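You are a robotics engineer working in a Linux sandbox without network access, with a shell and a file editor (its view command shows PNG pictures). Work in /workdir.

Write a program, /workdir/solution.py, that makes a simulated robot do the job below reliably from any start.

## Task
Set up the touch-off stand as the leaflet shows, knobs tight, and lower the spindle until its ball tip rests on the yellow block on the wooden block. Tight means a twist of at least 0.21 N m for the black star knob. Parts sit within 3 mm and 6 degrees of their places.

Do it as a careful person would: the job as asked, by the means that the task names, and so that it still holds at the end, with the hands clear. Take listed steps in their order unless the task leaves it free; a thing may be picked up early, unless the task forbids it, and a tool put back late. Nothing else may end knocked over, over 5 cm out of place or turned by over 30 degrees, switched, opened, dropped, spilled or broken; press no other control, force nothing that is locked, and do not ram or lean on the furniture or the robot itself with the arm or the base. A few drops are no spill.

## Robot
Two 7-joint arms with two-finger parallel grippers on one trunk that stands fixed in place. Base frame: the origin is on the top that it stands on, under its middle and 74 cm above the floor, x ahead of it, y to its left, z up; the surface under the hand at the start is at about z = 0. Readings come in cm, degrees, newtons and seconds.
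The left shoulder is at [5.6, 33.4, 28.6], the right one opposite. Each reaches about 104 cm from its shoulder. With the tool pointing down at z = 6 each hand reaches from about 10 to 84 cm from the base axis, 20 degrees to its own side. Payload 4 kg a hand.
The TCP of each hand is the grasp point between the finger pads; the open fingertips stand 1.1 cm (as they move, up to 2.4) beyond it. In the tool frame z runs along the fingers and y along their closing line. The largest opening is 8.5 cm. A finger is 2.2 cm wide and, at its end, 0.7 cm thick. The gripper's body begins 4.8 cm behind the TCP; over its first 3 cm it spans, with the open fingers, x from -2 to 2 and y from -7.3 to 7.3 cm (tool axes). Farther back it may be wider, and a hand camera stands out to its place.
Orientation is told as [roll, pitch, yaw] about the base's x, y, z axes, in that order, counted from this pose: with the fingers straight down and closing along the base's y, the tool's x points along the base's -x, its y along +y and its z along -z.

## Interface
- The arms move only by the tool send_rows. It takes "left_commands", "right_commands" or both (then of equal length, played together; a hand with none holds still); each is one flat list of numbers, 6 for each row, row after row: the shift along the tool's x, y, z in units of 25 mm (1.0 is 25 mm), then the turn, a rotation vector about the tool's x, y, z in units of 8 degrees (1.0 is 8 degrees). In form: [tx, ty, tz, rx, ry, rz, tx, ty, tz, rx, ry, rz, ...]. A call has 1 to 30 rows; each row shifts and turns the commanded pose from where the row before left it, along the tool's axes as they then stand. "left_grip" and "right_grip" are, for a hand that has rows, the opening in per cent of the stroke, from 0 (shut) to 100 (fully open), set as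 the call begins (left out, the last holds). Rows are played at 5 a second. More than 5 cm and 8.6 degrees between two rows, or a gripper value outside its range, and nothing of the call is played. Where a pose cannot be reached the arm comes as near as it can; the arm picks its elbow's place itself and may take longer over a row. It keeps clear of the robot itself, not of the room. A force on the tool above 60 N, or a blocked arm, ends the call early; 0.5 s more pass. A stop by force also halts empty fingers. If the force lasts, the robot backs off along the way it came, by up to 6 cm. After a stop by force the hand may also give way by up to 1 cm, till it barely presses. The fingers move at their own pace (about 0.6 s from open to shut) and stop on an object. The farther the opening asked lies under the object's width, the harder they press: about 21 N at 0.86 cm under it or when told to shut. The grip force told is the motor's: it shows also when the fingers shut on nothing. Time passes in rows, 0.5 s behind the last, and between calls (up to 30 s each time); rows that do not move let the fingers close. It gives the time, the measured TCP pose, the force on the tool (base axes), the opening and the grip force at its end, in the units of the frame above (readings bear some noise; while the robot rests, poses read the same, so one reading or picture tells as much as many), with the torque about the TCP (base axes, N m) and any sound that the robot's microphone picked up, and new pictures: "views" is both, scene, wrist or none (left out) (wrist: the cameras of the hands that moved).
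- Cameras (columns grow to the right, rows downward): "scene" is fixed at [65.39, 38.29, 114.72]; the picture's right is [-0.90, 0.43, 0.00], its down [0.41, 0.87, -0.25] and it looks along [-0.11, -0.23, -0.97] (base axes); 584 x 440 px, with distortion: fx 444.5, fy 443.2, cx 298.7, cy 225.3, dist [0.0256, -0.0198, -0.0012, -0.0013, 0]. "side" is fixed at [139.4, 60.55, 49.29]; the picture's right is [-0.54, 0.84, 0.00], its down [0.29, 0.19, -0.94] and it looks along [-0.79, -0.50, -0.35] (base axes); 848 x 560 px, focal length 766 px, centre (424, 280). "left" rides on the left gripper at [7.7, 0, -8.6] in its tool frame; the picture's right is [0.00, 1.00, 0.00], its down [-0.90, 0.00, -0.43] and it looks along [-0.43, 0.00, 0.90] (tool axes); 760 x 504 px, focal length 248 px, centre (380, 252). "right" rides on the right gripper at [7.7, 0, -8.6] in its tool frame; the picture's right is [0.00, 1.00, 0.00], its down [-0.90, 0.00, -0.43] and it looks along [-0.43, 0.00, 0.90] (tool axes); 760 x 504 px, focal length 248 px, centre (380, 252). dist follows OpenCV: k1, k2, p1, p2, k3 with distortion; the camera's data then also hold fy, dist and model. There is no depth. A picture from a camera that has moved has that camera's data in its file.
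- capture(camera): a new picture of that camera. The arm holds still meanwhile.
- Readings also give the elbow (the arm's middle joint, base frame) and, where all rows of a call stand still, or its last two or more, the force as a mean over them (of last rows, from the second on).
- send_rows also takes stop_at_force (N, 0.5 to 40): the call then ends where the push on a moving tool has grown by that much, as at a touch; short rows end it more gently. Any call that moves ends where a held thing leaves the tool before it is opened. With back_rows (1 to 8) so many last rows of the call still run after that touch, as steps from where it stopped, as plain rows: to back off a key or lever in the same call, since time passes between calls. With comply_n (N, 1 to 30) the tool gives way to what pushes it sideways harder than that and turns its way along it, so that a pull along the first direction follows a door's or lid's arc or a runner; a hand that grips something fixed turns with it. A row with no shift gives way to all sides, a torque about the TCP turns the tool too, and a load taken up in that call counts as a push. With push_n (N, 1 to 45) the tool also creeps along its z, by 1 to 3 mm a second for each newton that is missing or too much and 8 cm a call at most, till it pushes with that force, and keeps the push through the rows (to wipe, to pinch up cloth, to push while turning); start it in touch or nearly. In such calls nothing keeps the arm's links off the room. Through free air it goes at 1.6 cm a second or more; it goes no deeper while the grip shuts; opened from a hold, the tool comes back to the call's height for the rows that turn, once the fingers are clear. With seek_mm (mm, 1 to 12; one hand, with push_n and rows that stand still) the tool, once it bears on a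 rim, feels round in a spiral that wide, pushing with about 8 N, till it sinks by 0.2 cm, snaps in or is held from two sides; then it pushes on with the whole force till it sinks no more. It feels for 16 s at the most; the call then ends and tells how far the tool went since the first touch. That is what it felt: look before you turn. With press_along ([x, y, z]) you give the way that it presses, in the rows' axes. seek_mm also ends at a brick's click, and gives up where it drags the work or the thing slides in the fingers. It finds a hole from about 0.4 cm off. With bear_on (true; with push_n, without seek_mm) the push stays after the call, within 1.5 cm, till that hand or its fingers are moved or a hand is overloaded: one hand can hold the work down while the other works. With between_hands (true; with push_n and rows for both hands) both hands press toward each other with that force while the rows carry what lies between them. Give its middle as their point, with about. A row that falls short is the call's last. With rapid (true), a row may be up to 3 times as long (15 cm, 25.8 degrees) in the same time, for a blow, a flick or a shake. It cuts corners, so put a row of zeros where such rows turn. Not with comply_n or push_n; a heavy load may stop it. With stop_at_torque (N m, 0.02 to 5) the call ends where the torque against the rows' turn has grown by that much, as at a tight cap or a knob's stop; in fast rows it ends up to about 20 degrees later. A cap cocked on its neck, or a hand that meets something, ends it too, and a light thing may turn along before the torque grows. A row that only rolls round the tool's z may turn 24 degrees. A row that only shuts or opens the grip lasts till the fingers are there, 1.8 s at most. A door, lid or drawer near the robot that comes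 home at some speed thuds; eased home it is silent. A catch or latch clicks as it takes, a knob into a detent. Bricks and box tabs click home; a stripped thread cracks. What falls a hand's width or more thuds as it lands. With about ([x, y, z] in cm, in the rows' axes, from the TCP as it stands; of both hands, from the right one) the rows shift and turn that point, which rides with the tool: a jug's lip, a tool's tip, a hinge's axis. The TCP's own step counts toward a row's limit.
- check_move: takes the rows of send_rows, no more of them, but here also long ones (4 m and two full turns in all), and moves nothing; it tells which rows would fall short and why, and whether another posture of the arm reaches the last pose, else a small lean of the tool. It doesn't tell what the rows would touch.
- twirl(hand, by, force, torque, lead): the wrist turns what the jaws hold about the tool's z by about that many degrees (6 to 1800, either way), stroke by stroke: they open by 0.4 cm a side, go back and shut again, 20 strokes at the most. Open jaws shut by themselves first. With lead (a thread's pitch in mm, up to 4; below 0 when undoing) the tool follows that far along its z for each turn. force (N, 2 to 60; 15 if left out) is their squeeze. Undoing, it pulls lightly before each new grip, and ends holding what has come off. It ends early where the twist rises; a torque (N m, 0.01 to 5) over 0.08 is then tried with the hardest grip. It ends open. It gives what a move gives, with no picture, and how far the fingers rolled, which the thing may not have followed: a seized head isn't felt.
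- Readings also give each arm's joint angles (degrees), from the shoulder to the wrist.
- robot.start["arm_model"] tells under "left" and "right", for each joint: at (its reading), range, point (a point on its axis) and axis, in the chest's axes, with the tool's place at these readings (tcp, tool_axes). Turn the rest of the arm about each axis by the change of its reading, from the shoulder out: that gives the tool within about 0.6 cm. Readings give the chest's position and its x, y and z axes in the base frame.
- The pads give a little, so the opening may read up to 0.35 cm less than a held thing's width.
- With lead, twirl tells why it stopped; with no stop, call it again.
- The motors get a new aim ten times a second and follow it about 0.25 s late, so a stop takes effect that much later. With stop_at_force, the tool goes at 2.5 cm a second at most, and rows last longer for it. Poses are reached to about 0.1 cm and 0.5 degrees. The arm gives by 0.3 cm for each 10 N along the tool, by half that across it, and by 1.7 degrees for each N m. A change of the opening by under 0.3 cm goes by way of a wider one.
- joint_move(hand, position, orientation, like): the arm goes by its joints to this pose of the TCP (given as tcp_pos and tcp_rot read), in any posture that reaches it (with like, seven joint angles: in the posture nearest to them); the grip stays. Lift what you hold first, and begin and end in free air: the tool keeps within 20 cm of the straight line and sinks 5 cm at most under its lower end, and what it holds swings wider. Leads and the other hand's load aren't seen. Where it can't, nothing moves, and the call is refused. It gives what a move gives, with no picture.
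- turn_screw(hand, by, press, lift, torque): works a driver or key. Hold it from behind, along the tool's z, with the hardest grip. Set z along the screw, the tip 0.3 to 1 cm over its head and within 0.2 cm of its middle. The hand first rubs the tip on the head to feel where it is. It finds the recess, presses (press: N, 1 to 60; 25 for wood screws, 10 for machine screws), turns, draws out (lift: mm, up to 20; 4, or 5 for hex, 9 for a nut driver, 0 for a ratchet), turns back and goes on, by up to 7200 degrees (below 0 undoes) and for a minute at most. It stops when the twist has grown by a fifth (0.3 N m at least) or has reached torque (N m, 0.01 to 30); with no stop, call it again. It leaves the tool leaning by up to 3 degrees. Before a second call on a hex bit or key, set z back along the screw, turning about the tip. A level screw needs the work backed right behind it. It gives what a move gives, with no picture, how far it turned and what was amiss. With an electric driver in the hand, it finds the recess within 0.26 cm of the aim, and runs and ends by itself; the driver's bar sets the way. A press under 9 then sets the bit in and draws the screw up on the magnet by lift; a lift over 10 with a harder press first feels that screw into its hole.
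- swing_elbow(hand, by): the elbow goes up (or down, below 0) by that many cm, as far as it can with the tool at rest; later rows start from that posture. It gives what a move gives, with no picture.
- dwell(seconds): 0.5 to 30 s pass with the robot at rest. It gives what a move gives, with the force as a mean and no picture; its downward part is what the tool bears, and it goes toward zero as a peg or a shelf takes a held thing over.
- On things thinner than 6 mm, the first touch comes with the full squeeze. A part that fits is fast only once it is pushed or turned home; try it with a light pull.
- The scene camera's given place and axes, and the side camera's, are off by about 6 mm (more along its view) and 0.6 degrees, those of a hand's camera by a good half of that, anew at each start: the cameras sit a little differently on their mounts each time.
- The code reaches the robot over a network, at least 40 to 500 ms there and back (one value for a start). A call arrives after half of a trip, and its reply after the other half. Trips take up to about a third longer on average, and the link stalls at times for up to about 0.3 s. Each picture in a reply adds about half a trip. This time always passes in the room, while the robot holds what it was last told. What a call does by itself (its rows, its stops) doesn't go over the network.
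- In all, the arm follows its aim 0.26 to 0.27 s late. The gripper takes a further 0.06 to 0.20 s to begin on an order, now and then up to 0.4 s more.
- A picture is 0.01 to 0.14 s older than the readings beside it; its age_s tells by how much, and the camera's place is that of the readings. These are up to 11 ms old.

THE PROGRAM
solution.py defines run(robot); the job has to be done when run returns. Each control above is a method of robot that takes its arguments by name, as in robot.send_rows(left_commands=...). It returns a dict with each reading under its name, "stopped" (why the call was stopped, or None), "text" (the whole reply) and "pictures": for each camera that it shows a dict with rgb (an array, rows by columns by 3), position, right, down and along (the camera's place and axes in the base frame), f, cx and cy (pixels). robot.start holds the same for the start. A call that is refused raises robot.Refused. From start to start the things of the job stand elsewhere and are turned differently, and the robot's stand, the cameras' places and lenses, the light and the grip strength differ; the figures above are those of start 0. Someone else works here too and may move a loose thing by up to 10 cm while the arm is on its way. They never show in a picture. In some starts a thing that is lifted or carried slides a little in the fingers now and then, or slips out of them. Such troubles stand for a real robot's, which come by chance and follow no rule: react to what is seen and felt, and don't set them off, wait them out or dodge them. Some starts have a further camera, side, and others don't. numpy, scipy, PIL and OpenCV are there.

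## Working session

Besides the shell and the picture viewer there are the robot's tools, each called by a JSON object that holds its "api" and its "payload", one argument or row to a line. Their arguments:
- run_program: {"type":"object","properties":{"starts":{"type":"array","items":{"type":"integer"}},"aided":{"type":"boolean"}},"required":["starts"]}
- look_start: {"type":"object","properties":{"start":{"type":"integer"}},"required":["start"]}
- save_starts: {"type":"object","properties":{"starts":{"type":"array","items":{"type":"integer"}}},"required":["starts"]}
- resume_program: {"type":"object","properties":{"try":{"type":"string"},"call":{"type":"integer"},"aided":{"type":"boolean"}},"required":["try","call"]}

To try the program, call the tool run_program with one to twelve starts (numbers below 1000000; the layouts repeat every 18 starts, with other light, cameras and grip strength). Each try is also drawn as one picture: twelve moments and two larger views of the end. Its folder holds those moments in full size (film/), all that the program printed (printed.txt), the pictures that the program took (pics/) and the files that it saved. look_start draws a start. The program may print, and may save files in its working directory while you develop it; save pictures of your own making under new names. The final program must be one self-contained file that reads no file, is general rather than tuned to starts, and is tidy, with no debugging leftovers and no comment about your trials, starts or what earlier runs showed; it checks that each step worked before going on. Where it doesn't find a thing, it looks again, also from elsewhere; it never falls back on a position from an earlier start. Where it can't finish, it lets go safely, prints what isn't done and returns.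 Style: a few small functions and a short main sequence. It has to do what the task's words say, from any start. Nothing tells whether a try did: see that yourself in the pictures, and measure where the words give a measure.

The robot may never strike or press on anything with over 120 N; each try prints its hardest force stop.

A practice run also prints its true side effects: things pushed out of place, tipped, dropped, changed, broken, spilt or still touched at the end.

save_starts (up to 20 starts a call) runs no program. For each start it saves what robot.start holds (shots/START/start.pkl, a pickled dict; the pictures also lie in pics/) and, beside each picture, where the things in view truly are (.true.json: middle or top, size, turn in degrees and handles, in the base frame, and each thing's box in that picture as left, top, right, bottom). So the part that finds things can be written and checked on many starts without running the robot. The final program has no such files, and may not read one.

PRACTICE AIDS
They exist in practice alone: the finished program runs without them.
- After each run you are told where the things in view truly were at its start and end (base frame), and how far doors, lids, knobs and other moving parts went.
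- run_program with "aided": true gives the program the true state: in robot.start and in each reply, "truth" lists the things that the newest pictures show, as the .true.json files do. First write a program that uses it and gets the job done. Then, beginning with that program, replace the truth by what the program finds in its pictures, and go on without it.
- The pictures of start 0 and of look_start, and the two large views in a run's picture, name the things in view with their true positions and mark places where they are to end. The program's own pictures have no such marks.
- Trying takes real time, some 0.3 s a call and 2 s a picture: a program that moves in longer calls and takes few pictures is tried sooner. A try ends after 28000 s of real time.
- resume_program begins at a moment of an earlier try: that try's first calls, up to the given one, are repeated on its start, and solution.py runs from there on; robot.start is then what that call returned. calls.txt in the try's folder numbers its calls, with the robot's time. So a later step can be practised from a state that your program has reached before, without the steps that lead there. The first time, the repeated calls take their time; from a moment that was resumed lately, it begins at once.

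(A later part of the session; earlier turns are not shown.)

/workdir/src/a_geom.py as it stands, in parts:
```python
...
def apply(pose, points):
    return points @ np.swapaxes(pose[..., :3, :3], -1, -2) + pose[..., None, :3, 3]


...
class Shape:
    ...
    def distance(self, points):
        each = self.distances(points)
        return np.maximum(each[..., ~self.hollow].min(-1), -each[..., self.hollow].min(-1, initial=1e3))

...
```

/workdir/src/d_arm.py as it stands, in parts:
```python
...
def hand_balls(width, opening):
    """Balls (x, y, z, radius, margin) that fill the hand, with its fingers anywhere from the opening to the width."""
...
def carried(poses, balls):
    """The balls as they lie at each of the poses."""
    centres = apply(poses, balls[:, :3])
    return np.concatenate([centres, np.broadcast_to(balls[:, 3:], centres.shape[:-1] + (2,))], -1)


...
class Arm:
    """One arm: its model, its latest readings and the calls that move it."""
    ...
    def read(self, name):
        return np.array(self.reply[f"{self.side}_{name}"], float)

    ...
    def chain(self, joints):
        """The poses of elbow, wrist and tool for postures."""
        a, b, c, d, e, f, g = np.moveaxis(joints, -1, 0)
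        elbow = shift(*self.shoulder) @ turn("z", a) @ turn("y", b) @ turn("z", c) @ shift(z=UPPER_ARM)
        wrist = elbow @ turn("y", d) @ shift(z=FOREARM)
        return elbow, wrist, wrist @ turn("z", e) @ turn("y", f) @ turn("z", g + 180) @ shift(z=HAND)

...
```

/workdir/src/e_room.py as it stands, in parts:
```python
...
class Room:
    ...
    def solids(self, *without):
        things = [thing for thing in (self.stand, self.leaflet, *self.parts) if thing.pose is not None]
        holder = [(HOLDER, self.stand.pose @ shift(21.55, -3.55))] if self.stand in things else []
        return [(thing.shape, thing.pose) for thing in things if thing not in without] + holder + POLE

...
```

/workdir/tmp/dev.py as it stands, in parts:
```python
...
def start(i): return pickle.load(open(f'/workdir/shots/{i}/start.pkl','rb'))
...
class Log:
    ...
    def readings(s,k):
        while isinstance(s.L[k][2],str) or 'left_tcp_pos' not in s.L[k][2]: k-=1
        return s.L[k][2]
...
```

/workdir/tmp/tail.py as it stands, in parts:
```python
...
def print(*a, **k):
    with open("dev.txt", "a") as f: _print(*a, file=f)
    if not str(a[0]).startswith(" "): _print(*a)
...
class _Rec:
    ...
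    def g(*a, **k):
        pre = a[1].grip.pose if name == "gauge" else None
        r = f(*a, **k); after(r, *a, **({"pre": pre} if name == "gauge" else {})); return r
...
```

```bash
cd /workdir; grep -n "" runs/019_start145/dev.txt | tail -n +70 | cut -c1-260 | head -50; cat tmp/dev.py; cat tmp/t56.py; cat tmp/t57.py
```

```text
70:  [167 t734/691] gauge 0.68 0.77 0.75 0.77 0.76 slid [-0.    0.   -0.08] ry 0.2 
71:      stop 171 send_rows stopped in row 13 (left hand): the force on the tool changed by as muc [50.2, 9.57, 15.5] [-0.6, -1.0, 0.9] [0.0, 0.07, 0.01] []
72:  [171 t743/700] lowered True off [ 0.12  0.01  0.01  0.1  -0.14 -0.04] tool tilt 1
73:  [174 t748/705] seated? bushing True 0.73 [-0.05 -0.03  0.09  0.06  0.14  0.  ] 
74:  [174 t748/705] == installed bushing True cpu 34
75:  [177 t756/714] recognise spindle merit 0.85 shown 1.00 moved [0.12 0.14 0.  ] tilt 90
76:  [177 t756/714] study spindle [51.8  26.29  1.82] 
77:  [184 t770/724] picked spindle left tilt 45 width 3.6 off [-0.08  0.   -0.11  0.   -0.2   0.  ]
78:      stop 185 joint_move stopped (left hand): the held thing left the tool; the commanded pose  [46.49, 21.3, 22.76] [0.5, -0.1, 0.1] [-0.06, -0.01, -0.03] ['heard: thud']
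79:the spindle left the fingers
80:  [189 t773/734] found spindle [30.6  24.16  1.82] tilt 90 
81:  [192 t786/745] recognise spindle merit -0.08 shown 0.87 moved [ 0.04 -0.    0.  ] tilt 90
82:the spindle is not where it seemed to be
83:  [196 t786/752] found spindle [13.02 32.21  1.82] tilt 90 
84:      REFUSED 197 joint_move it found no way there; nothing moved
85:      REFUSED 199 joint_move it found no way there; nothing moved
86:      REFUSED 201 joint_move it found no way there; nothing moved
87:the left arm finds no way
88:      REFUSED 202 joint_move it found no way there; nothing moved
89:      REFUSED 204 joint_move it found no way there; nothing moved
90:      REFUSED 206 joint_move it found no way there; nothing moved
91:the left arm finds no way
92:      REFUSED 208 joint_move it found no way there; nothing moved
93:      REFUSED 210 joint_move it found no way there; nothing moved
94:      REFUSED 212 joint_move it found no way there; nothing moved
95:the left arm finds no way
96:      REFUSED 214 joint_move it found no way there; nothing moved
97:      REFUSED 216 joint_move it found no way there; nothing moved
98:      REFUSED 218 joint_move it found no way there; nothing moved
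99:the left arm finds no way
100:      REFUSED 220 joint_move it found no way there; nothing moved
101:      REFUSED 222 joint_move it found no way there; nothing moved
102:      REFUSED 224 joint_move it found no way there; nothing moved
103:the left arm finds no way
104:      REFUSED 226 joint_move it found no way there; nothing moved
105:      REFUSED 228 joint_move it found no way there; nothing moved
106:      REFUSED 230 joint_move it found no way there; nothing moved
107:the left arm finds no way
108:      REFUSED 232 joint_move it found no way there; nothing moved
109:      REFUSED 234 joint_move it found no way there; nothing moved
110:      REFUSED 236 joint_move it found no way there; nothing moved
111:the left arm finds no way
112:      REFUSED 237 joint_move it found no way there; nothing moved
113:      REFUSED 239 joint_move it found no way there; nothing moved
114:      REFUSED 241 joint_move it found no way there; nothing moved
115:the left arm finds no way
116:      REFUSED 242 joint_move it found no way there; nothing moved
117:      REFUSED 244 joint_move it found no way there; nothing moved
118:      REFUSED 246 joint_move it found no way there; nothing moved
119:the left arm finds no way
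import pickle,json,glob,sys,time
for f in sorted(glob.glob('/workdir/src/[a-z]_*.py')): exec(compile(open(f).read(),f,'exec'))
np.set_printoptions(precision=2,suppress=True,linewidth=170)
SHAPES={'wood':WOOD,'yellow':YELLOW,'bridge':BRIDGE,'bushing':BUSHING,'knob':KNOB,'spindle':SPINDLE,'leaflet':LEAFLET}
def key(t):
    for k in SHAPES:
        if k in t['name']: return k
def true_pose(t):
    k=key(t); sh=SHAPES[k]
    if k=='leaflet': return shift(*t['centre'][:2])@turn('z',t['yaw'])@shift(y=-2.18,z=13.47)@turn('x',60)
    if k=='spindle': return shift(*t['centre'])@turn('z',t['yaw']-90)@turn('y',t['tilt'])@shift(z=-6.4)
    return shift(*t['centre'])@turn('z',t['yaw'])@turn('x',t['tilt'])@shift(z=-t['size'][2]/2)
def truth(i):
    d={}
    for f in glob.glob(f'/workdir/shots/{i}/pics/*.true.json'):
        for t in json.load(open(f))['things']: d[(t['name'],tuple(t['centre']))]=t
    return [d[k] for k in sorted(d)]
def start(i): return pickle.load(open(f'/workdir/shots/{i}/start.pkl','rb'))
STARTS=list(range(36))+[44,62]
def draw(im,v,sh,T,col=(0,255,0),k=1):
    E=sh.edges((inv(T)@v.pose)[:3,3])
    for p in v.project(apply(T,E[:,:3])): cv2.circle(im,tuple(((p+.5)*k).astype(int)),0 if k<3 else 1,col,-1)

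STANDS={0:(50,9.6,180),17:(40,9.5,180),3:(60,-9.53,0),5:(50,-9.55,0),9:(25.4,5,-90),11:(25.4,-14.6,-90),13:(25.4,10,-90),14:(25.5,-4.8,-90)}
for a,bs in {0:(1,2,7,10,12),3:(4,6,8,16),9:(15,)}.items():
    for b in bs: STANDS[b]=STANDS[a]
def stand_pose(i):
    x,y,a=STANDS[i%18]; return shift(x,y)@turn('z',a)
class Still:
    def __init__(s,i): s.start=start(i)

def table_of(i):
    x,y,a=STANDS[i%18]
    return np.array([[-7,y-70,0],[78,y+70,0.]]) if a==-90 else np.array([[-12,-42.5,0],[120,42.5,0.]])
def true_room(robot,i):
    room=Room(robot); room.stand.pose=stand_pose(i); room.table=table_of(i); T=truth(i); k=0
    for p in room.parts+[room.leaflet]:
        tt=[t for t in T if SHAPES[key(t)] is p.shape]; t=tt[k if p.shape is KNOB else 0]; k+=p.shape is KNOB
        p.pose=true_pose(t)
        if p.shape is SPINDLE and i%18 in (0,1,14): p.pose=p.pose@shift(z=6.4)@turn('x',180)@shift(z=-6.4)
    behind=np.round(room.stand.pose[:3,1])
    room.wall=[(Shape(slab("any",0,200,10,200,1)),turn('z',np.degrees(np.arctan2(behind[1],behind[0])))@shift((room.table@behind).max()+10.5))]
    return room

class Log:
    def __init__(s,name):
        s.dir=sorted(glob.glob(f'/workdir/runs/{name}*'),key=len)[0]; s.L=pickle.load(open(s.dir+'/log.pkl','rb')); s.i=int(s.dir.split('start')[-1])
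        s.n=np.cumsum([not isinstance(r,str) for _,_,r in s.L])-1
    def reply(s,k):
        r=dict(s.L[k][2]); r['pictures']={c:{**p,'rgb':cv2.imread(s.file(k,c))[...,::-1]} for c,p in r['pictures'].items()}; return r
    def file(s,k,c):
        if not hasattr(s,'files'):
            ks=[j for j,l in enumerate(s.L) if j and not isinstance(l[2],str) and l[2]['pictures']]
            fs=sorted((f for f in glob.glob(s.dir+'/pics/*.png') if '/000_' not in f),key=lambda f:int(f.split('/')[-1].split('_')[0])); s.files=dict(zip(ks,fs))
        return s.files[k] if k else f'{s.dir}/pics/000_{c}.png'
    def readings(s,k):
        while isinstance(s.L[k][2],str) or 'left_tcp_pos' not in s.L[k][2]: k-=1
        return s.L[k][2]
    def room(s):
        s.start=s.reply(0); return true_room(s,s.i%18)
    def view(s,room,k):
        for a in room.arms: a.reply=s.readings(k)
        (c,p),=s.reply(k)['pictures'].items(); return room.view(c,p)
    def caps(s): return [(k,l[1]['camera']) for k,l in enumerate(s.L) if l[0]=='capture']
def montage(ims,n,f='/workdir/tmp/a.png'):
    ims=list(ims)
    while len(ims)%n: ims.append(ims[0]*0)
    cv2.imwrite(f,np.vstack([np.hstack(ims[i:i+n]) for i in range(0,len(ims),n)])[...,::-1])
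def overlay(v,items,box=None,k=1,mask=None):
    im=v.rgb.clip(0,255); im=(im*(.6+.4*(v.clear if mask is None else mask)[...,None])).astype(np.uint8); im=cv2.resize(im,None,fx=k,fy=k,interpolation=cv2.INTER_CUBIC)
    for (sh,T),col in zip(items,[(0,255,0),(255,0,0),(0,255,255)]*5): draw(im,v,sh,T,col,k)
    return im if box is None else im[box[1]*k:box[3]*k,box[0]*k:box[2]*k]
def calibrated(name,skip=0):
    g=Log(name); room=g.room(); caps=g.caps()[skip:]
    for grp in (caps[:3],caps[3:6]):
        arm=room.arms[grp[0][1]=='right']; room.stand.pose,ch=fit_mount(stand_pose(g.i),[g.view(room,k) for k,_ in grp]); arm.mount=arm.mount@ch; arm.calibrated=True
        print(name,arm.side,step_of(room.stand.pose)[[0,1,5]],step_of(ch))
    return g,room
def held_truth(g,k,arm,part):
    tt=[t for t in g.L[k][2]['truth'] if key(t) and SHAPES[key(t)] is part.shape]
    return min(tt,key=lambda t:norm(t['centre']-arm.pose[:3,3]))
exec(open('/workdir/tmp/dev.py').read())
def moves(name,ks):
    g=Log(name)
    for k in ks:
        n,a,r=g.L[k]
        if n=='joint_move': print(k,a['hand'],np.round(a['like']),np.round(a['position']),np.round(a['orientation']), r if isinstance(r,str) else '')
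        elif n=='send_rows' and not isinstance(r,str):
            h='left' if 'left_commands' in a else 'right'; print(k,'   rows',h,r[h+'_joint angles'],r[h+'_tcp_pos'],r[h+'_tcp_rot'])
if __name__=='__main__':
    moves('017_start112',range(8,20)); print(); moves('017_start112',range(160,170)); print(); moves('017_start112',range(183,191));print(); moves('017_start114',range(147,154));print(); moves('017_start120',range(268,317))
exec(open('/workdir/tmp/dev.py').read())
def pics(name,ks,n=2,scale=1):
    g=Log(name); ims=[]
    for k in ks:
        (c,p),=g.reply(k)['pictures'].items(); im=cv2.resize(np.ascontiguousarray(p['rgb']),(int(760*scale),int(504*scale)),interpolation=cv2.INTER_AREA); cv2.putText(im,f'{name[-3:]} {k}',(8,24),0,.7,(255,0,0),2); ims.append(im)
    return ims
if __name__=='__main__':
    ims=[]
    for a in sys.argv[2:]:
        name,ks=a.split(':'); ims+=pics(name,[int(k) for k in ks.split(',')],scale=1 if sys.argv[1]=='2' else .7)
    montage(ims,int(sys.argv[1]))
```

```bash
cd /workdir; cut -c1-220 runs/019_start140/dev.txt | grep -v "twirl" | tail -n +12
```

```text
  [20 t48/92]     spindle 
  [24 t70/112] recognise wooden block merit 0.86 shown 1.00 moved [-0.01 -0.04  0.  ] tilt 0
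  [24 t70/112] study wooden block [ 6.75 13.02  2.05] 
  [31 t87/127] picked wooden block right tilt 7 width 5.4 off [ 0.03  0.   -0.03  0.   -0.1   0.  ]
  [34 t91/139] gauge 0.26 0.16 0.25 -0.09 0.30 slid [4.02 0.   0.99] ry -0.1 
  [37 t100/152] gauge 0.41 0.54 0.51 0.55 0.83 slid [1.08 0.   0.22] ry -5.8 
      stop 41 send_rows stopped in row 7 (right hand): the force on the tool changed by as muc [51.27, -45.14, 4.12] [0.0, -0.1, 0.7] [0.01, 0.11, 0.0] []
  [41 t110/165] lowered True off [-0.07 -0.1   0.06 -0.1   0.23 -0.18] tool tilt 14
  [43 t115/169] laid down
  [46 t119/175] recognise wooden block merit 0.76 shown 1.00 moved [-0.01 -0.05  0.  ] tilt 0
  [46 t119/175] study wooden block [ 56.09 -48.     2.11] 
  [53 t136/190] picked wooden block right tilt 8 width 5.4 off [ 0.03  0.   -0.03 -0.   -0.13  0.  ]
  [56 t142/203] gauge 0.79 0.82 0.82 0.83 0.84 slid [-0.  0. -0.] ry -0.0 
      stop 60 send_rows stopped in row 8 (right hand): the force on the tool changed by as muc [25.53, -5.14, 5.95] [-0.4, 0.6, 0.6] [0.02, 0.07, 0.04] []
  [60 t156/217] lowered True off [-0.02 -0.04  0.44 -0.2   0.17 -0.03] tool tilt 7
  [61 t156/218] gauge 0.43 0.69 0.70 0.67 0.68 slid [-0.05  0.    0.38] ry 0.3 
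  [64 t165/227] seated? wooden block True 0.73 [ 0.18  0.03 -0.13 -0.27 -1.67  0.25] 
  [64 t165/227] == installed wooden block True cpu 22
  [67 t172/236] recognise yellow block merit 0.92 shown 1.00 moved [-0.03 -0.06  0.  ] tilt 0
  [67 t172/236] study yellow block [19.59 16.51  1.2 ] 
  [74 t189/252] picked yellow block right tilt 0 width 3.97 off [ 0.06  0.   -0.1  -0.   -0.1  -0.  ]
  [77 t196/261] gauge 0.54 0.79 0.80 0.79 0.75 slid [ 0.   -0.    0.26] ry -0.3 
      stop 81 send_rows stopped in row 6 (right hand): the force on the tool changed by as muc [25.49, -4.92, 8.19] [0.2, 0.2, 0.6] [-0.04, -0.04, -0.04] []
  [81 t207/270] lowered True off [ 0.01  0.02  0.07  0.    0.47 -0.01] tool tilt 0
  [84 t215/277] seated? yellow block True 0.82 [-0.04  0.01  0.06 -0.3  -0.69  0.28] 
  [84 t215/277] == installed yellow block True cpu 23
  [87 t222/283] recognise bridge merit 0.93 shown 1.00 moved [ 0.01 -0.04  0.  ] tilt 0
  [87 t222/283] study bridge [36.23 28.88  0.8 ] 
  [94 t238/297] picked bridge right tilt 0 width 5.41 off [ 0.08  0.   -0.09  0.   -0.2   0.  ]
  [96 t243/304] gauge 0.72 0.80 0.82 0.86 0.86 slid [-0.   -0.   -0.05] ry 0.1 
      stop 100 send_rows stopped in row 15 (right hand): the force on the tool changed by as mu [25.51, -4.91, 14.4] [-0.3, -1.0, -1.2] [0.18, 0.07, -0.12] []
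  [100 t253/314] lowered True off [ 0.01  0.01  0.07  0.3  -0.01  0.19] tool tilt 0
  [103 t258/319] seated? bridge True 0.85 [-0.03  0.03 -0.   -0.1  -0.36  0.31] 
  [103 t258/319] == installed bridge True cpu 24
  [107 t264/325] recognise first knob merit 0.81 shown 1.00 moved [0.01 0.14 0.  ] tilt 0
  [107 t264/325] study first knob [13.8  -1.28  1.15] 
  [114 t281/337] picked first knob right tilt 0 width 3.13 off [0.02 0.   0.02 0.   0.1  0.  ]
  [117 t285/342] gauge 0.41 0.65 0.64 0.66 0.63 slid [ 0.  0. -0.] ry 0.0 
      stop 121 send_rows stopped in row 8 (right hand): the force on the tool changed by as muc [25.44, 3.84, 17.12] [-0.8, 1.1, 0.7] [-0.08, 0.04, 0.03] []
  [121 t295/350] lowered True off [ 0.05  0.03 -0.02  0.1   0.1  -0.  ] tool tilt 0
  [127 t482/504] == installed first knob True cpu 26
  [130 t491/516] recognise second knob merit 0.77 shown 1.00 moved [0.39 0.04 0.  ] tilt 0
  [130 t491/516] study second knob [ 25.39 -41.73   1.15] 
  [137 t508/528] picked second knob right tilt 15 width 3.14 off [ 0.15  0.   -0.04 -0.    0.3   0.  ]
  [139 t511/533] gauge 0.65 0.66 0.70 0.68 0.68 slid [-0.  0.  0.] ry -0.0 
      stop 143 send_rows stopped in row 7 (right hand): the force on the tool changed by as muc [53.38, -50.67, 2.98] [0.1, 0.1, 1.3] [0.0, 0.01, -0.01] []
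  [143 t521/540] lowered True off [ 0.04 -0.02  0.01  0.29  0.1  -0.08] tool tilt 15
  [145 t526/543] laid down
  [148 t530/547] recognise second knob merit 0.75 shown 1.00 moved [-0.04 -0.04 -0.01] tilt 0
  [148 t530/547] study second knob [ 53.01 -51.03   1.15] 
  [155 t547/557] picked second knob right tilt 0 width 3.18 off [ 0.02 -0.   -0.05  0.    0.3   0.  ]
      stop 156 joint_move stopped (right hand): the held thing left the tool; the commanded pose [31.32, -15.14, 24.32] [-0.2, 0.6, 0.6] [0.0, 0.01, 0.01] ['heard: thud']
the second knob left the fingers
  [193 t640/649] found second knob [ 29.9  -23.2    1.15] tilt 0 
  [197 t652/659] recognise second knob merit 0.46 shown 1.00 moved [-0.35 -0.07 -0.  ] tilt 0
the second knob is not where it seemed to be
  [202 t671/675] recognise second knob merit 0.79 shown 1.00 moved [ 0.03 -0.08  0.  ] tilt 65
  [202 t671/675] study second knob [ 38.77 -19.24   1.3 ] 
  [209 t687/685] picked second knob right tilt 10 width 3.19 off [-0.07  0.   -0.07  0.   -0.2   0.  ]
  [212 t692/691] gauge 0.51 0.67 0.62 0.66 0.59 slid [-0.  0.  0.] ry -0.0 
      stop 216 send_rows stopped in row 7 (right hand): the force on the tool changed by as muc [56.09, -48.24, 3.15] [-0.6, 0.0, 1.1] [-0.02, -0.02, 0.03] []
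  [216 t701/701] lowered True off [ 0.03 -0.09 -0.04  0.18 -0.1   0.08] tool tilt 10
  [218 t707/705] laid down
  [222 t722/718] recognise second knob merit 0.81 shown 1.00 moved [ 0.06  0.05 -0.01] tilt 65
  [222 t722/718] study second knob [ 56.15 -47.9    1.3 ] 
  [229 t739/730] picked second knob right tilt 65 width 3.19 off [ 0.15  0.   -0.01  0.   -0.4   0.  ]
      posture differs 231 [ 45.  -0.   0. 118.   0.  63.  60.] [34.1, -0.3, -10.4, 117.8, 0.1, 62.5, 60.2]
  [232 t746/740] gauge 0.35 0.55 0.53 0.61 0.52 slid [-0.    0.   -0.12] ry -0.1 
      stop 236 send_rows stopped in row 6 (right hand): the force on the tool changed by as muc [25.5, -13.76, 17.39] [0.5, 0.0, -0.2] [0.03, -0.01, 0.02] []
  [236 t756/749] lowered True off [ 0.1   0.01  0.34  0.1  -0.1   0.1 ] tool tilt 0
the knob did not screw down
      posture differs 241 [ 44.  -1.   0. 118.   0.  63.  16.] [32.8, -1.0, -10.9, 117.9, -0.4, 62.7, 16.4]
  [243 t791/779] recognise second knob merit 0.44 shown 0.91 moved [-0.04 -3.33 -1.09] tilt 0
the second knob is not where it seemed to be
  [248 t807/794] recognise second knob merit 0.84 shown 0.98 moved [0.15 0.16 0.  ] tilt 90
  [248 t807/794] study second knob [ 1.57 -7.66  1.44] 
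  [255 t824/805] picked second knob left tilt 23 width 3.21 off [-0.02  0.    0.07  0.   -0.1   0.  ]
      stop 257 joint_move stopped (left hand): the held thing left the tool; the commanded pose  [55.6, 40.7, 12.02] [-0.4, 0.3, -0.9] [-0.07, -0.01, 0.03] ['heard: thud']
the second knob left the fingers
  [301 t949/920] found second knob [77.21 53.31  1.15] tilt 180 
  [305 t965/938] recognise second knob merit 0.63 shown 0.71 moved [ 0.   -0.07  0.  ] tilt 180
  [305 t965/938] study second knob [77.21 53.24  1.15] 
  [309 t978/950] recognise second knob merit 0.62 shown 0.70 moved [-0.03 -0.01  0.  ] tilt 180
  [309 t978/950] study second knob [77.18 53.23  1.15] 
  [316 t994/960] picked second knob left tilt 68 width 1.85 off [-0.    0.    0.01 -0.    0.4   0.  ]
  [316 t994/960] make_reachable done
  [319 t1003/969] gauge 0.43 0.54 0.52 0.56 0.59 slid [ 0.  0. -0.] ry 0.0 
      stop 323 send_rows stopped in row 6 (left hand): the force on the tool changed by as much [56.1, 39.9, 3.22] [-0.1, 0.9, 1.3] [-0.02, 0.03, 0.01] []
  [323 t1012/976] lowered True off [ 0.23  0.11 -0.06 -0.08  0.   -0.19] tool tilt 22
  [325 t1017/978] laid down
  [329 t1027/987] recognise second knob merit 0.79 shown 1.00 moved [ 0.42  0.02 -0.23] tilt 90
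  [329 t1027/987] study second knob [56.53 41.96  1.44] 
the second knob needs another grip
  [332 t1033/994] recognise second knob merit 0.79 shown 1.00 moved [-0. -0.  0.] tilt 90
  [332 t1033/994] study second knob [56.52 41.96  1.44] 
  [339 t1050/1006] picked second knob left tilt 45 width 3.18 off [-0.06  0.    0.02  0.   -0.1   0.  ]
  [341 t1060/1018] gauge 0.42 0.60 0.64 0.62 0.58 slid [-0.06  0.   -0.06] ry 6.8 
      stop 345 send_rows stopped in row 5 (left hand): the force on the tool changed by as much [56.36, 43.17, 2.97] [-0.9, -0.8, 0.9] [-0.01, -0.01, -0.01] []
  [345 t1070/1026] lowered True off [-0.01  0.04  0.24 -0.12 -0.07 -0.06] tool tilt 52
  [347 t1075/1029] laid down
  [351 t1081/1035] recognise second knob merit 0.72 shown 1.00 moved [-0.1  -0.17 -0.24] tilt 0
  [351 t1081/1035] study second knob [55.95 41.83  1.15] 
  [358 t1099/1046] picked second knob left tilt 0 width 3.19 off [ 0.01  0.   -0.09  0.   -0.1   0.  ]
  [361 t1105/1053] gauge 0.57 0.66 0.66 0.66 0.64 slid [0. 0. 0.] ry -0.0 
      stop 365 send_rows stopped in row 9 (left hand): the force on the tool changed by as much [25.47, -13.83, 17.31] [-2.7, -0.8, 1.0] [0.05, 0.03, -0.02] []
  [365 t1115/1061] lowered True off [ 0.05  0.01  0.06  0.    0.1  -0.4 ] tool tilt 0
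  [371 t1302/1180] == installed second knob True cpu 128
  [376 t1314/1190] recognise bushing merit 0.87 shown 1.00 moved [0.07 0.1  0.  ] tilt 0
  [376 t1314/1190] study bushing [ 34.8  -40.83   1.55] 
  [383 t1331/1200] picked bushing right tilt 7 width 5.06 off [-0.06  0.   -0.03  0.    0.2  -0.  ]
      stop 384 joint_move stopped (right hand): the held thing left the tool; the commanded pose [36.75, -21.68, 17.28] [0.1, 0.2, 0.2] [0.05, 0.01, -0.01] []
the bushing left the fingers
  [388 t1334/1208] found bushing [ 34.45 -39.32   1.55] tilt 0 
  [391 t1343/1216] recognise bushing merit 0.89 shown 1.00 moved [-0.11 -0.07  0.  ] tilt 0
  [391 t1343/1216] study bushing [ 34.34 -39.39   1.55] 
      stop 398 send_rows stopped in row 4 (right hand): the held thing left the tool; the comma [34.56, -39.25, 10.04] [-0.1, -1.0, 0.0] [-0.01, -0.01, 0.03] []
the bushing left the fingers
  [402 t1360/1234] found bushing [ 36.82 -46.95   1.55] tilt 180 
  [405 t1374/1250] recognise bushing merit 0.84 shown 1.00 moved [-0.08 -0.09  0.  ] tilt 180
  [405 t1374/1250] study bushing [ 36.73 -47.05   1.55] 
  [412 t1392/1261] picked bushing right tilt 53 width 4.19 off [-0.03  0.   -0.03 -0.   -0.1   0.  ]
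  [414 t1402/1275] gauge 0.71 0.78 0.71 0.78 0.85 slid [-0.04 -0.    0.04] ry -1.4 
      stop 418 send_rows stopped in row 7 (right hand): the force on the tool changed by as muc [53.04, -53.24, 3.4] [0.7, -0.3, 0.6] [-0.02, -0.05, -0.03] []
  [418 t1412/1285] lowered True off [-0.01 -0.04 -0.16  0.04  0.21  0.06] tool tilt 49
  [420 t1417/1289] laid down
  [424 t1427/1299] recognise bushing merit 0.83 shown 1.00 moved [-0.01  0.18  0.02] tilt 80
  [424 t1427/1299] study bushing [ 53.03 -50.97   2.37] 
      stop 431 send_rows stopped in row 4 (right hand): the held thing left the tool; the comma [52.63, -49.25, 12.06] [0.4, 0.3, -0.5] [-0.03, 0.0, 0.05] []
the bushing left the fingers
  [435 t1445/1317] found bushing [ 56.01 -42.99   1.55] tilt 180 
  [439 t1463/1335] recognise bushing merit 0.75 shown 1.00 moved [-0.08  0.48 -0.  ] tilt 180
  [439 t1463/1335] study bushing [ 55.93 -42.51   1.55] 
  [446 t1480/1346] picked bushing right tilt 53 width 4.16 off [-0.11  0.    0.01 -0.    0.4  -0.  ]
  [449 t1488/1357] gauge 0.55 0.63 0.59 0.68 0.65 slid [0.06 0.   0.06] ry 3.3 
      stop 453 send_rows stopped in row 6 (right hand): the force on the tool changed by as muc [48.78, -53.01, 3.48] [0.0, -0.3, -0.4] [0.01, 0.01, -0.02] []
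  [453 t1498/1365] lowered True off [ 0.04 -0.03 -0.04 -0.06 -0.06 -0.27] tool tilt 50
  [455 t1503/1368] laid down
  [459 t1512/1375] recognise bushing merit 0.77 shown 1.00 moved [-0.04  0.05 -0.03] tilt 80
  [459 t1512/1375] study bushing [ 47.01 -53.95   2.37] 
  [466 t1529/1386] picked bushing right tilt 42 width 5.02 off [-0.05  0.    0.08 -0.   -0.1   0.  ]
  [469 t1538/1395] gauge 0.54 0.67 0.66 0.68 0.67 slid [-0.01 -0.   -0.01] ry -1.3 
      stop 473 send_rows stopped in row 10 (right hand): the force on the tool changed by as mu [25.62, -4.52, 15.75] [-0.4, 0.4, 0.9] [-0.01, -0.01, 0.03] []
  [473 t1548/1402] lowered True off [ 0.08  0.02  0.53  0.    0.06 -0.01] tool tilt 36
  [476 t1553/1407] seated? bushing True 0.75 [-0.05  0.03  0.03 -0.44 -0.6  -0.  ] 
  [476 t1553/1407] == installed bushing True cpu 153
  [481 t1571/1421] recognise spindle merit 0.84 shown 1.00 moved [ 0.07 -0.12  0.  ] tilt 90
  [481 t1571/1421] study spindle [ 33.36 -19.04   1.82] 
  [488 t1588/1432] picked spindle left tilt 22 width 3.62 off [-0.02  0.    0.05  0.   -0.    0.  ]
  [491 t1596/1443] gauge 0.60 0.64 0.54 0.62 0.61 slid [-0.  0.  0.] ry -0.0 
      stop 495 send_rows stopped in row 20 (left hand): the force on the tool changed by as muc [26.67, -3.95, 19.66] [-0.2, 0.2, -5.0] [0.08, -0.09, 0.0] []
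  [495 t1607/1452] lowered True off [ 0.05  0.07  2.37 -0.04 -0.    0.  ] tool tilt 68
  [496 t1607/1454] gauge 0.53 0.56 0.41 0.55 0.39 slid [-0.  0.  0.] ry -0.0 
  [500 t1634/1490] seated? spindle True 0.50 [ 0.01  0.01 -0.04 -0.21 -0.63 -0.  ] 
  [500 t1634/1490] == installed spindle True cpu 158
The stand is set up and the spindle rests on the block.
  [501 t1639/1493] end 14:32:24
```

```bash
cd /workdir; export OMP_NUM_THREADS=1 OPENBLAS_NUM_THREADS=1; cat > tmp/t60.py <<'E'
exec(open('/workdir/tmp/dev.py').read())
rows=[]
for d in sorted(glob.glob('/workdir/runs/01[2789]_start*')):
    try: g=Log(d.split('/')[-1])
    except Exception as e: continue
    class R: start=start(g.i%18)
    A={s:Arm(R,s) for s in ('left','right')}
    for k,(n,a,r) in enumerate(g.L):
        if n=='joint_move': h=a['hand']; q=np.array(a['like'])*A[h].signs; w=g.readings(k-1)[h+'_grip_width']
        elif n=='send_rows' and not isinstance(r,str):
            h='left' if 'left_commands' in a else 'right'; q=np.array(r[h+'_joint angles'])*A[h].signs; w=r[h+'_grip_width']
        else: continue
        arm=A[h]; o=A['left' if h=='right' else 'right']; w=min(w,8.5)
        B=carried(arm.chain(q)[2],hand_balls(w,w)); out=[]
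        for sh,T in arm.solids(q)[:2]+o.solids(q)[:1]:
            gp=sh.distance(apply(inv(T),B[:,:3]))-B[:,3]; out+= [gp.min(),gp.argmin()]
        rows.append((d[-12:],k,n,h,isinstance(r,str),np.round(out,1),q.round()))
acc=[r for r in rows if not r[4]]; print(len(acc))
for c in (0,2,4):
    print('col',c)
    for r in sorted(acc,key=lambda r:r[5][c])[:8]: print('  ',*r)
print('refused')
seen=0
for r in rows:
    if r[4] and ('145' not in r[0] or r[1]<225): print('  ',*r)
print(hand_balls(8.5,8.5)[-12:], len(hand_balls(8.5,8.5)))
E
python3 tmp/t60.py
```

```text
8583
col 0
   019_start145 285 joint_move left False [ 2.2 33.   6.2 67.  64.   0. ] [ 37.  30.  23. 134. -18.  60.  13.]
   019_start145 332 joint_move left False [ 2.2 33.   6.5 67.  65.   0. ] [ 78.  31. -28. 135.   1.  54. -24.]
   019_start145 373 joint_move left False [ 2.2 33.   7.4 67.  64.7  0. ] [ 73.  33. -23. 134.  -0.  54. -21.]
   019_start145 223 joint_move left False [ 2.3 33.   6.  68.  64.3  0. ] [ 20.  44.  59. 134. -32.  73.  46.]
   019_start145 326 joint_move left False [ 2.3 33.   7.  67.  65.   0. ] [ 37.  32.  29. 134. -23.  61.  14.]
   019_start145 334 joint_move left False [ 2.3 33.   5.8 67.  65.4  0. ] [ 87.  31. -43. 135.  10.  56. -38.]
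   019_start145 360 joint_move left False [ 2.3 33.   5.8 67.  65.6  0. ] [ 23.  26.  37. 136. -17.  58.   0.]
   019_start145 365 joint_move left False [ 2.3 33.   5.4 67.  65.3  0. ] [ 32.  24.  31. 137. -18.  58.   7.]
col 2
   019_start145 299 joint_move left False [ 2.9 43.   1.6 43.  66.2 33. ] [ 68.   6.  -6. 129.  -8.  71. -72.]
   019_start145 301 joint_move left False [ 3.  47.   1.6 47.  64.9 33. ] [ 61.   8.   3. 130. -12.  72. -83.]
   019_start145 263 joint_move left False [ 2.9  4.   2.3 69.  61.7 37. ] [  32.   42.   38.  132.  -29.   72. -124.]
   019_start145 344 joint_move left False [ 3.6 69.   2.6 69.  62.4 37. ] [  38.   32.   33.  132.  -21.   71. -114.]
   019_start145 309 joint_move left False [ 2.4 43.   3.1 43.  64.  33. ] [ 17.  19.  38. 136. -20.  60. -40.]
   019_start145 303 joint_move left False [ 4.8 69.   3.2 69.  63.7 37. ] [  43.   27.   30.  130.  -23.   76. -107.]
   019_start145 352 joint_move left False [ 2.8 43.   3.6 43.  64.  33. ] [  2.  20.  55. 137. -26.  63. -12.]
   019_start145 342 joint_move left False [ 3.3 37.   3.7 69.  62.6 37. ] [  44.   27.   24.  130.  -15.   73. -110.]
col 4
   012_start105 53 joint_move right False [42.8 10.  18.  75.   1.9 43. ] [81. 43.  0. 80.  0. 56. 63.]
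   012_start105 54 send_rows right False [42.9 10.  18.  75.   1.9 43. ] [82. 44. -1. 80.  1. 57. 62.]
   017_start123 43 joint_move right False [42.8 10.  18.  75.   1.9 43. ] [81. 43.  0. 80.  0. 56. 63.]
   019_start141 42 joint_move right False [42.8 10.  18.  75.   1.9 43. ] [81. 43.  0. 80.  0. 56. 63.]
   017_start123 44 send_rows right False [42.8 10.  18.  75.   2.  43. ] [81. 43.  1. 80. -1. 56. 63.]
   019_start141 43 send_rows right False [42.7 10.  18.  75.   2.  43. ] [81. 43.  0. 80. -0. 56. 63.]
   012_start105 56 send_rows right False [43.3 13.  18.  75.   2.3 46. ] [82. 44. -1. 80.  1. 57. 62.]
   017_start123 52 send_rows right False [43.2 13.  18.  75.   2.3 46. ] [81. 44.  0. 80. -1. 56. 64.]
refused
   017_start115 154 joint_move left True [35.  46.  18.2 75.  35.5 67. ] [-45.  35.   0.  97.  -0.  48. -80.]
   017_start120 205 joint_move left True [31.5 74.  16.3 75.  37.6 75. ] [ -50.   19.    0.  111.   51.   45. -101.]
   017_start120 281 joint_move right True [36.7 75.  17.9 75.   6.4  4. ] [  68.   21.    1.  101.   39.   35. -112.]
   017_start120 282 joint_move right True [33.1 75.  16.9 75.  23.7 69. ] [  54.   24.   -0.  108.   60.    8. -115.]
   017_start120 283 joint_move right True [36.2 75.  17.7 75.  11.4 37. ] [  68.   20.   -2.  102.   47.   21. -116.]
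   017_start120 284 joint_move right True [36.2 74.  17.9 75.   8.6 50. ] [ 82.  34.   0. 100. -11.  40.  61.]
   017_start120 285 joint_move right True [35.6 75.  17.6 75.  18.2 44. ] [ 63.  21.   2. 103.  70.   4. -42.]
   017_start120 286 joint_move right True [36.  75.  17.8 75.   7.  43. ] [ 66.  31.   4. 102.  38.  21.  -7.]
   017_start120 287 joint_move right True [22.3 46.  12.8 75.  22.6 69. ] [  55.   20.    3.  125.   36.   38. -120.]
   017_start120 288 joint_move right True [25.4 74.  13.9 75.  20.4 14. ] [  61.   21.    3.  121.   28.   32. -125.]
   017_start120 289 joint_move right True [27.2 75.  14.3 75.  18.4 69. ] [  58.   18.    2.  120.   38.   28. -127.]
   017_start120 290 joint_move right True [37.4 75.  18.1 75.  13.  69. ] [ 52.  30.  12.  99.  23.  27. -94.]
   017_start120 291 joint_move right True [36.  75.  17.7 75.  24.  49. ] [ 49.  22.   7. 102.  49.  12. -87.]
   017_start120 292 joint_move right True [35.5 75.  17.6 75.   5.3  4. ] [ 54.  22.  23. 103.  24.  29. -90.]
   017_start120 293 joint_move right True [34.3 75.  17.2 75.  25.3 50. ] [  64.   20.  -13.  106.   89.   10. -123.]
   017_start120 294 joint_move right True [38.8 75.  18.3 75.   5.5 69. ] [  92.   34.  -30.   96.   45.   46. -128.]
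   017_start120 295 joint_move right True [36.2 75.  17.8 75.   6.8 69. ] [  87.   33.  -30.  101.   55.   42. -115.]
   017_start120 296 joint_move right True [36.8 75.  17.9 75.   8.8 47. ] [ 58.  21.  26. 101. -20.  35.  34.]
   017_start120 297 joint_move right True [36.4 75.  17.8 75.  14.  44. ] [ 54.  27.  13. 101.  37.  11. -21.]
   017_start120 298 joint_move right True [33.3 75.  17.1 75.   8.7 69. ] [ 58.  33.  25. 107.   1.  31.  14.]
   017_start120 299 joint_move right True [22.2 74.  12.  75.  28.8 50. ] [ 61.  20.   0. 127. -12.  25.  41.]
   017_start120 301 joint_move right True [22.2 74.  12.  75.  28.8 50. ] [ 61.  20.   0. 127. -12.  25.  41.]
   017_start120 302 joint_move right True [24.6 74.  13.  75.  26.1 46. ] [ 57.  20.   0. 124.   9.  20.  19.]
   017_start120 303 joint_move right True [16.3 69.  12.9 75.  29.4 13. ] [  27.   27.   44.  125.  -19.   44. -127.]
   017_start120 304 joint_move right True [27.6 75.  14.6 75.  15.3 69. ] [  40.   22.   24.  119.   46.   14. -111.]
   017_start120 305 joint_move right True [27.8 74.  14.7 75.  17.2  4. ] [  35.   20.   34.  118.   16.   26. -114.]
   017_start120 306 joint_move right True [24.5 74.  12.9 75.  19.2 69. ] [  89.   22.  -37.  124.   54.   33. -107.]
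   017_start120 307 joint_move right True [26.2 75.  13.8 75.  19.4 69. ] [  81.   21.  -28.  121.   66.   22. -102.]
   017_start120 308 joint_move right True [27.5 75.  14.4 75.  27.  50. ] [ 70.  18. -21. 119.  76.  10. -99.]
   017_start120 309 joint_move right True [22.1 13.  12.2 75.  30.4 46. ] [ 96.  27. -45. 127.  22.  30.  36.]
   017_start120 311 joint_move right True [22.1 13.  12.2 75.  30.4 46. ] [ 96.  27. -45. 127.  22.  30.  36.]
   017_start120 312 joint_move right True [25.4 75.  13.3 75.  26.3 46. ] [ 78.  20. -28. 123.  53.  14. -13.]
   017_start120 313 joint_move right True [33.9 75.  17.2 75.   5.3  4. ] [ 52.  30.  33. 106.  17.  31. -82.]
   019_start145 197 joint_move left True [ 0.2 33.   6.4 67.  63.   0. ] [ 58.  34.   0. 135. -12.  56.  -3.]
   019_start145 199 joint_move left True [ 0.2 33.   6.4 67.  63.   0. ] [ 58.  34.   0. 135. -12.  56.  -3.]
   019_start145 201 joint_move left True [ 0.2 33.   6.4 67.  63.   0. ] [ 58.  34.   0. 135. -12.  56.  -3.]
   019_start145 202 joint_move left True [ 0.2 33.   6.4 67.  63.   0. ] [ 82.  38. -33. 135.   4.  55. -27.]
   019_start145 204 joint_move left True [ 0.2 33.   6.4 67.  63.   0. ] [ 82.  38. -33. 135.   4.  55. -27.]
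   019_start145 206 joint_move left True [ 0.2 33.   6.4 67.  63.   0. ] [ 82.  38. -33. 135.   4.  55. -27.]
   019_start145 208 joint_move left True [ 0.2 33.   6.4 67.  63.   0. ] [ 33.  38.  33. 135. -24.  62.  19.]
   019_start145 210 joint_move left True [ 0.2 33.   6.4 67.  63.   0. ] [ 33.  38.  33. 135. -24.  62.  19.]
   019_start145 212 joint_move left True [ 0.2 33.   6.4 67.  63.   0. ] [ 33.  38.  33. 135. -24.  62.  19.]
   019_start145 214 joint_move left True [ 0.1  4.   4.  69.  62.8 37. ] [ 97.  57. -57. 131.  19.  64. 127.]
   019_start145 216 joint_move left True [ 0.1  4.   4.  69.  62.8 37. ] [ 97.  57. -57. 131.  19.  64. 127.]
   019_start145 218 joint_move left True [ 0.1  4.   4.  69.  62.8 37. ] [ 97.  57. -57. 131.  19.  64. 127.]
   019_start145 220 joint_move left True [ 0.2 33.   5.8 68.  63.   0. ] [ 16.  52.  63. 135. -34.  75.  42.]
   019_start145 222 joint_move left True [ 0.2 33.   5.8 68.  63.   0. ] [ 16.  52.  63. 135. -34.  75.  42.]
   019_start145 224 joint_move left True [ 0.2 33.   5.8 68.  63.   0. ] [ 16.  52.  63. 135. -34.  75.  42.]
[[  0.    -2.    -9.     2.1    0.3 ]
 [  5.5   -2.3  -14.5    2.4    0.6 ]
 [  0.     0.    -6.8    2.     0.3 ]
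 [ -3.7    0.    -9.     1.9    0.4 ]
 [ -3.7    0.   -11.     1.9    0.4 ]
 [  8.2    0.    -9.6    1.8    0.5 ]
 [  5.5    0.   -11.5    1.6    0.5 ]
 [  0.     0.   -12.5    4.1    0.5 ]
 [  0.     0.   -16.     4.1    0.5 ]
 [  0.     0.   -20.     4.8    1.  ]
 [  0.     0.   -25.     5.5    1.  ]
 [  0.     0.   -30.95   6.     1.  ]] 76
```

```bash
cd /workdir; ls runs/019_start145 runs/019_start145/film; python3 tmp/t57.py 2 019_start145:193,194,195,196 2>&1 | tail -3
```

```text
runs/019_start145:
calls.txt
dev.txt
film
film.png
log.pkl
pics
printed.txt
solution.py

runs/019_start145/film:
00_0s.png
01_33s.png
02_72s.png
03_101s.png
04_137s.png
05_176s.png
06_234s.png
07_291s.png
08_509s.png
09_738s.png
10_873s.png
11_1030s.png
```

```bash
cd /workdir; export OMP_NUM_THREADS=1 OPENBLAS_NUM_THREADS=1; sed -i "s/if r\[4\] and ('145' not in r\[0\] or r\[1\]<225)/if r[4] and '145' in r[0] and (r[5][0]>.45 or r[1]>380)/" tmp/t60.py; python3 tmp/t60.py | sed -n '/refused/,$p' | head -40; tail -30 runs/019_start145/dev.txt | cut -c1-200
```

```text
refused
   019_start145 382 joint_move left True [ 0.1  4.   2.4 69.  62.8 37. ] [  20.   57.   57.  131.  -33.   78. -138.]
   019_start145 384 joint_move left True [ 0.1  4.   2.4 69.  62.8 37. ] [  20.   57.   57.  131.  -33.   78. -138.]
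   019_start145 386 joint_move left True [ 0.1  4.   2.4 69.  62.8 37. ] [  20.   57.   57.  131.  -33.   78. -138.]
   019_start145 388 joint_move left True [ 0.4 33.   4.6 43.  62.8  0. ] [  7.  29.  42. 139. -21.  56.  -7.]
   019_start145 390 joint_move left True [ 0.4 33.   4.6 43.  62.8  0. ] [  7.  29.  42. 139. -21.  56.  -7.]
   019_start145 392 joint_move left True [ 0.4 33.   4.6 43.  62.8  0. ] [  7.  29.  42. 139. -21.  56.  -7.]
   019_start145 394 joint_move left True [ 0.4 33.   5.3 43.  62.8  0. ] [-10.  45.  72. 139. -33.  67.  18.]
   019_start145 396 joint_move left True [ 0.4 33.   5.3 43.  62.8  0. ] [-10.  45.  72. 139. -33.  67.  18.]
   019_start145 398 joint_move left True [ 0.4 33.   5.3 43.  62.8  0. ] [-10.  45.  72. 139. -33.  67.  18.]
[[  0.    -2.    -9.     2.1    0.3 ]
 [  5.5   -2.3  -14.5    2.4    0.6 ]
 [  0.     0.    -6.8    2.     0.3 ]
 [ -3.7    0.    -9.     1.9    0.4 ]
 [ -3.7    0.   -11.     1.9    0.4 ]
 [  8.2    0.    -9.6    1.8    0.5 ]
 [  5.5    0.   -11.5    1.6    0.5 ]
 [  0.     0.   -12.5    4.1    0.5 ]
 [  0.     0.   -16.     4.1    0.5 ]
 [  0.     0.   -20.     4.8    1.  ]
 [  0.     0.   -25.     5.5    1.  ]
 [  0.     0.   -30.95   6.     1.  ]] 76
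      REFUSED 361 joint_move it found no way there; nothing moved
      REFUSED 363 joint_move it found no way there; nothing moved
the left arm finds no way
      REFUSED 364 joint_move it found no way there; nothing moved
      REFUSED 366 joint_move it found no way there; nothing moved
      REFUSED 368 joint_move it found no way there; nothing moved
the left arm finds no way
      REFUSED 370 joint_move it found no way there; nothing moved
      REFUSED 372 joint_move it found no way there; nothing moved
      REFUSED 374 joint_move it found no way there; nothing moved
the left arm finds no way
      REFUSED 376 joint_move it found no way there; nothing moved
      REFUSED 378 joint_move it found no way there; nothing moved
      REFUSED 380 joint_move it found no way there; nothing moved
the left arm finds no way
      REFUSED 382 joint_move it found no way there; nothing moved
      REFUSED 384 joint_move it found no way there; nothing moved
      REFUSED 386 joint_move it found no way there; nothing moved
the left arm finds no way
      REFUSED 388 joint_move it found no way there; nothing moved
      REFUSED 390 joint_move it found no way there; nothing moved
      REFUSED 392 joint_move it found no way there; nothing moved
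the left arm finds no way
      REFUSED 394 joint_move it found no way there; nothing moved
      REFUSED 396 joint_move it found no way there; nothing moved
      REFUSED 398 joint_move it found no way there; nothing moved
the left arm finds no way
  [398 t1023/943] == installed spindle False cpu 89
Not in place: spindle
  [399 t1030/947] end 14:23:35
```

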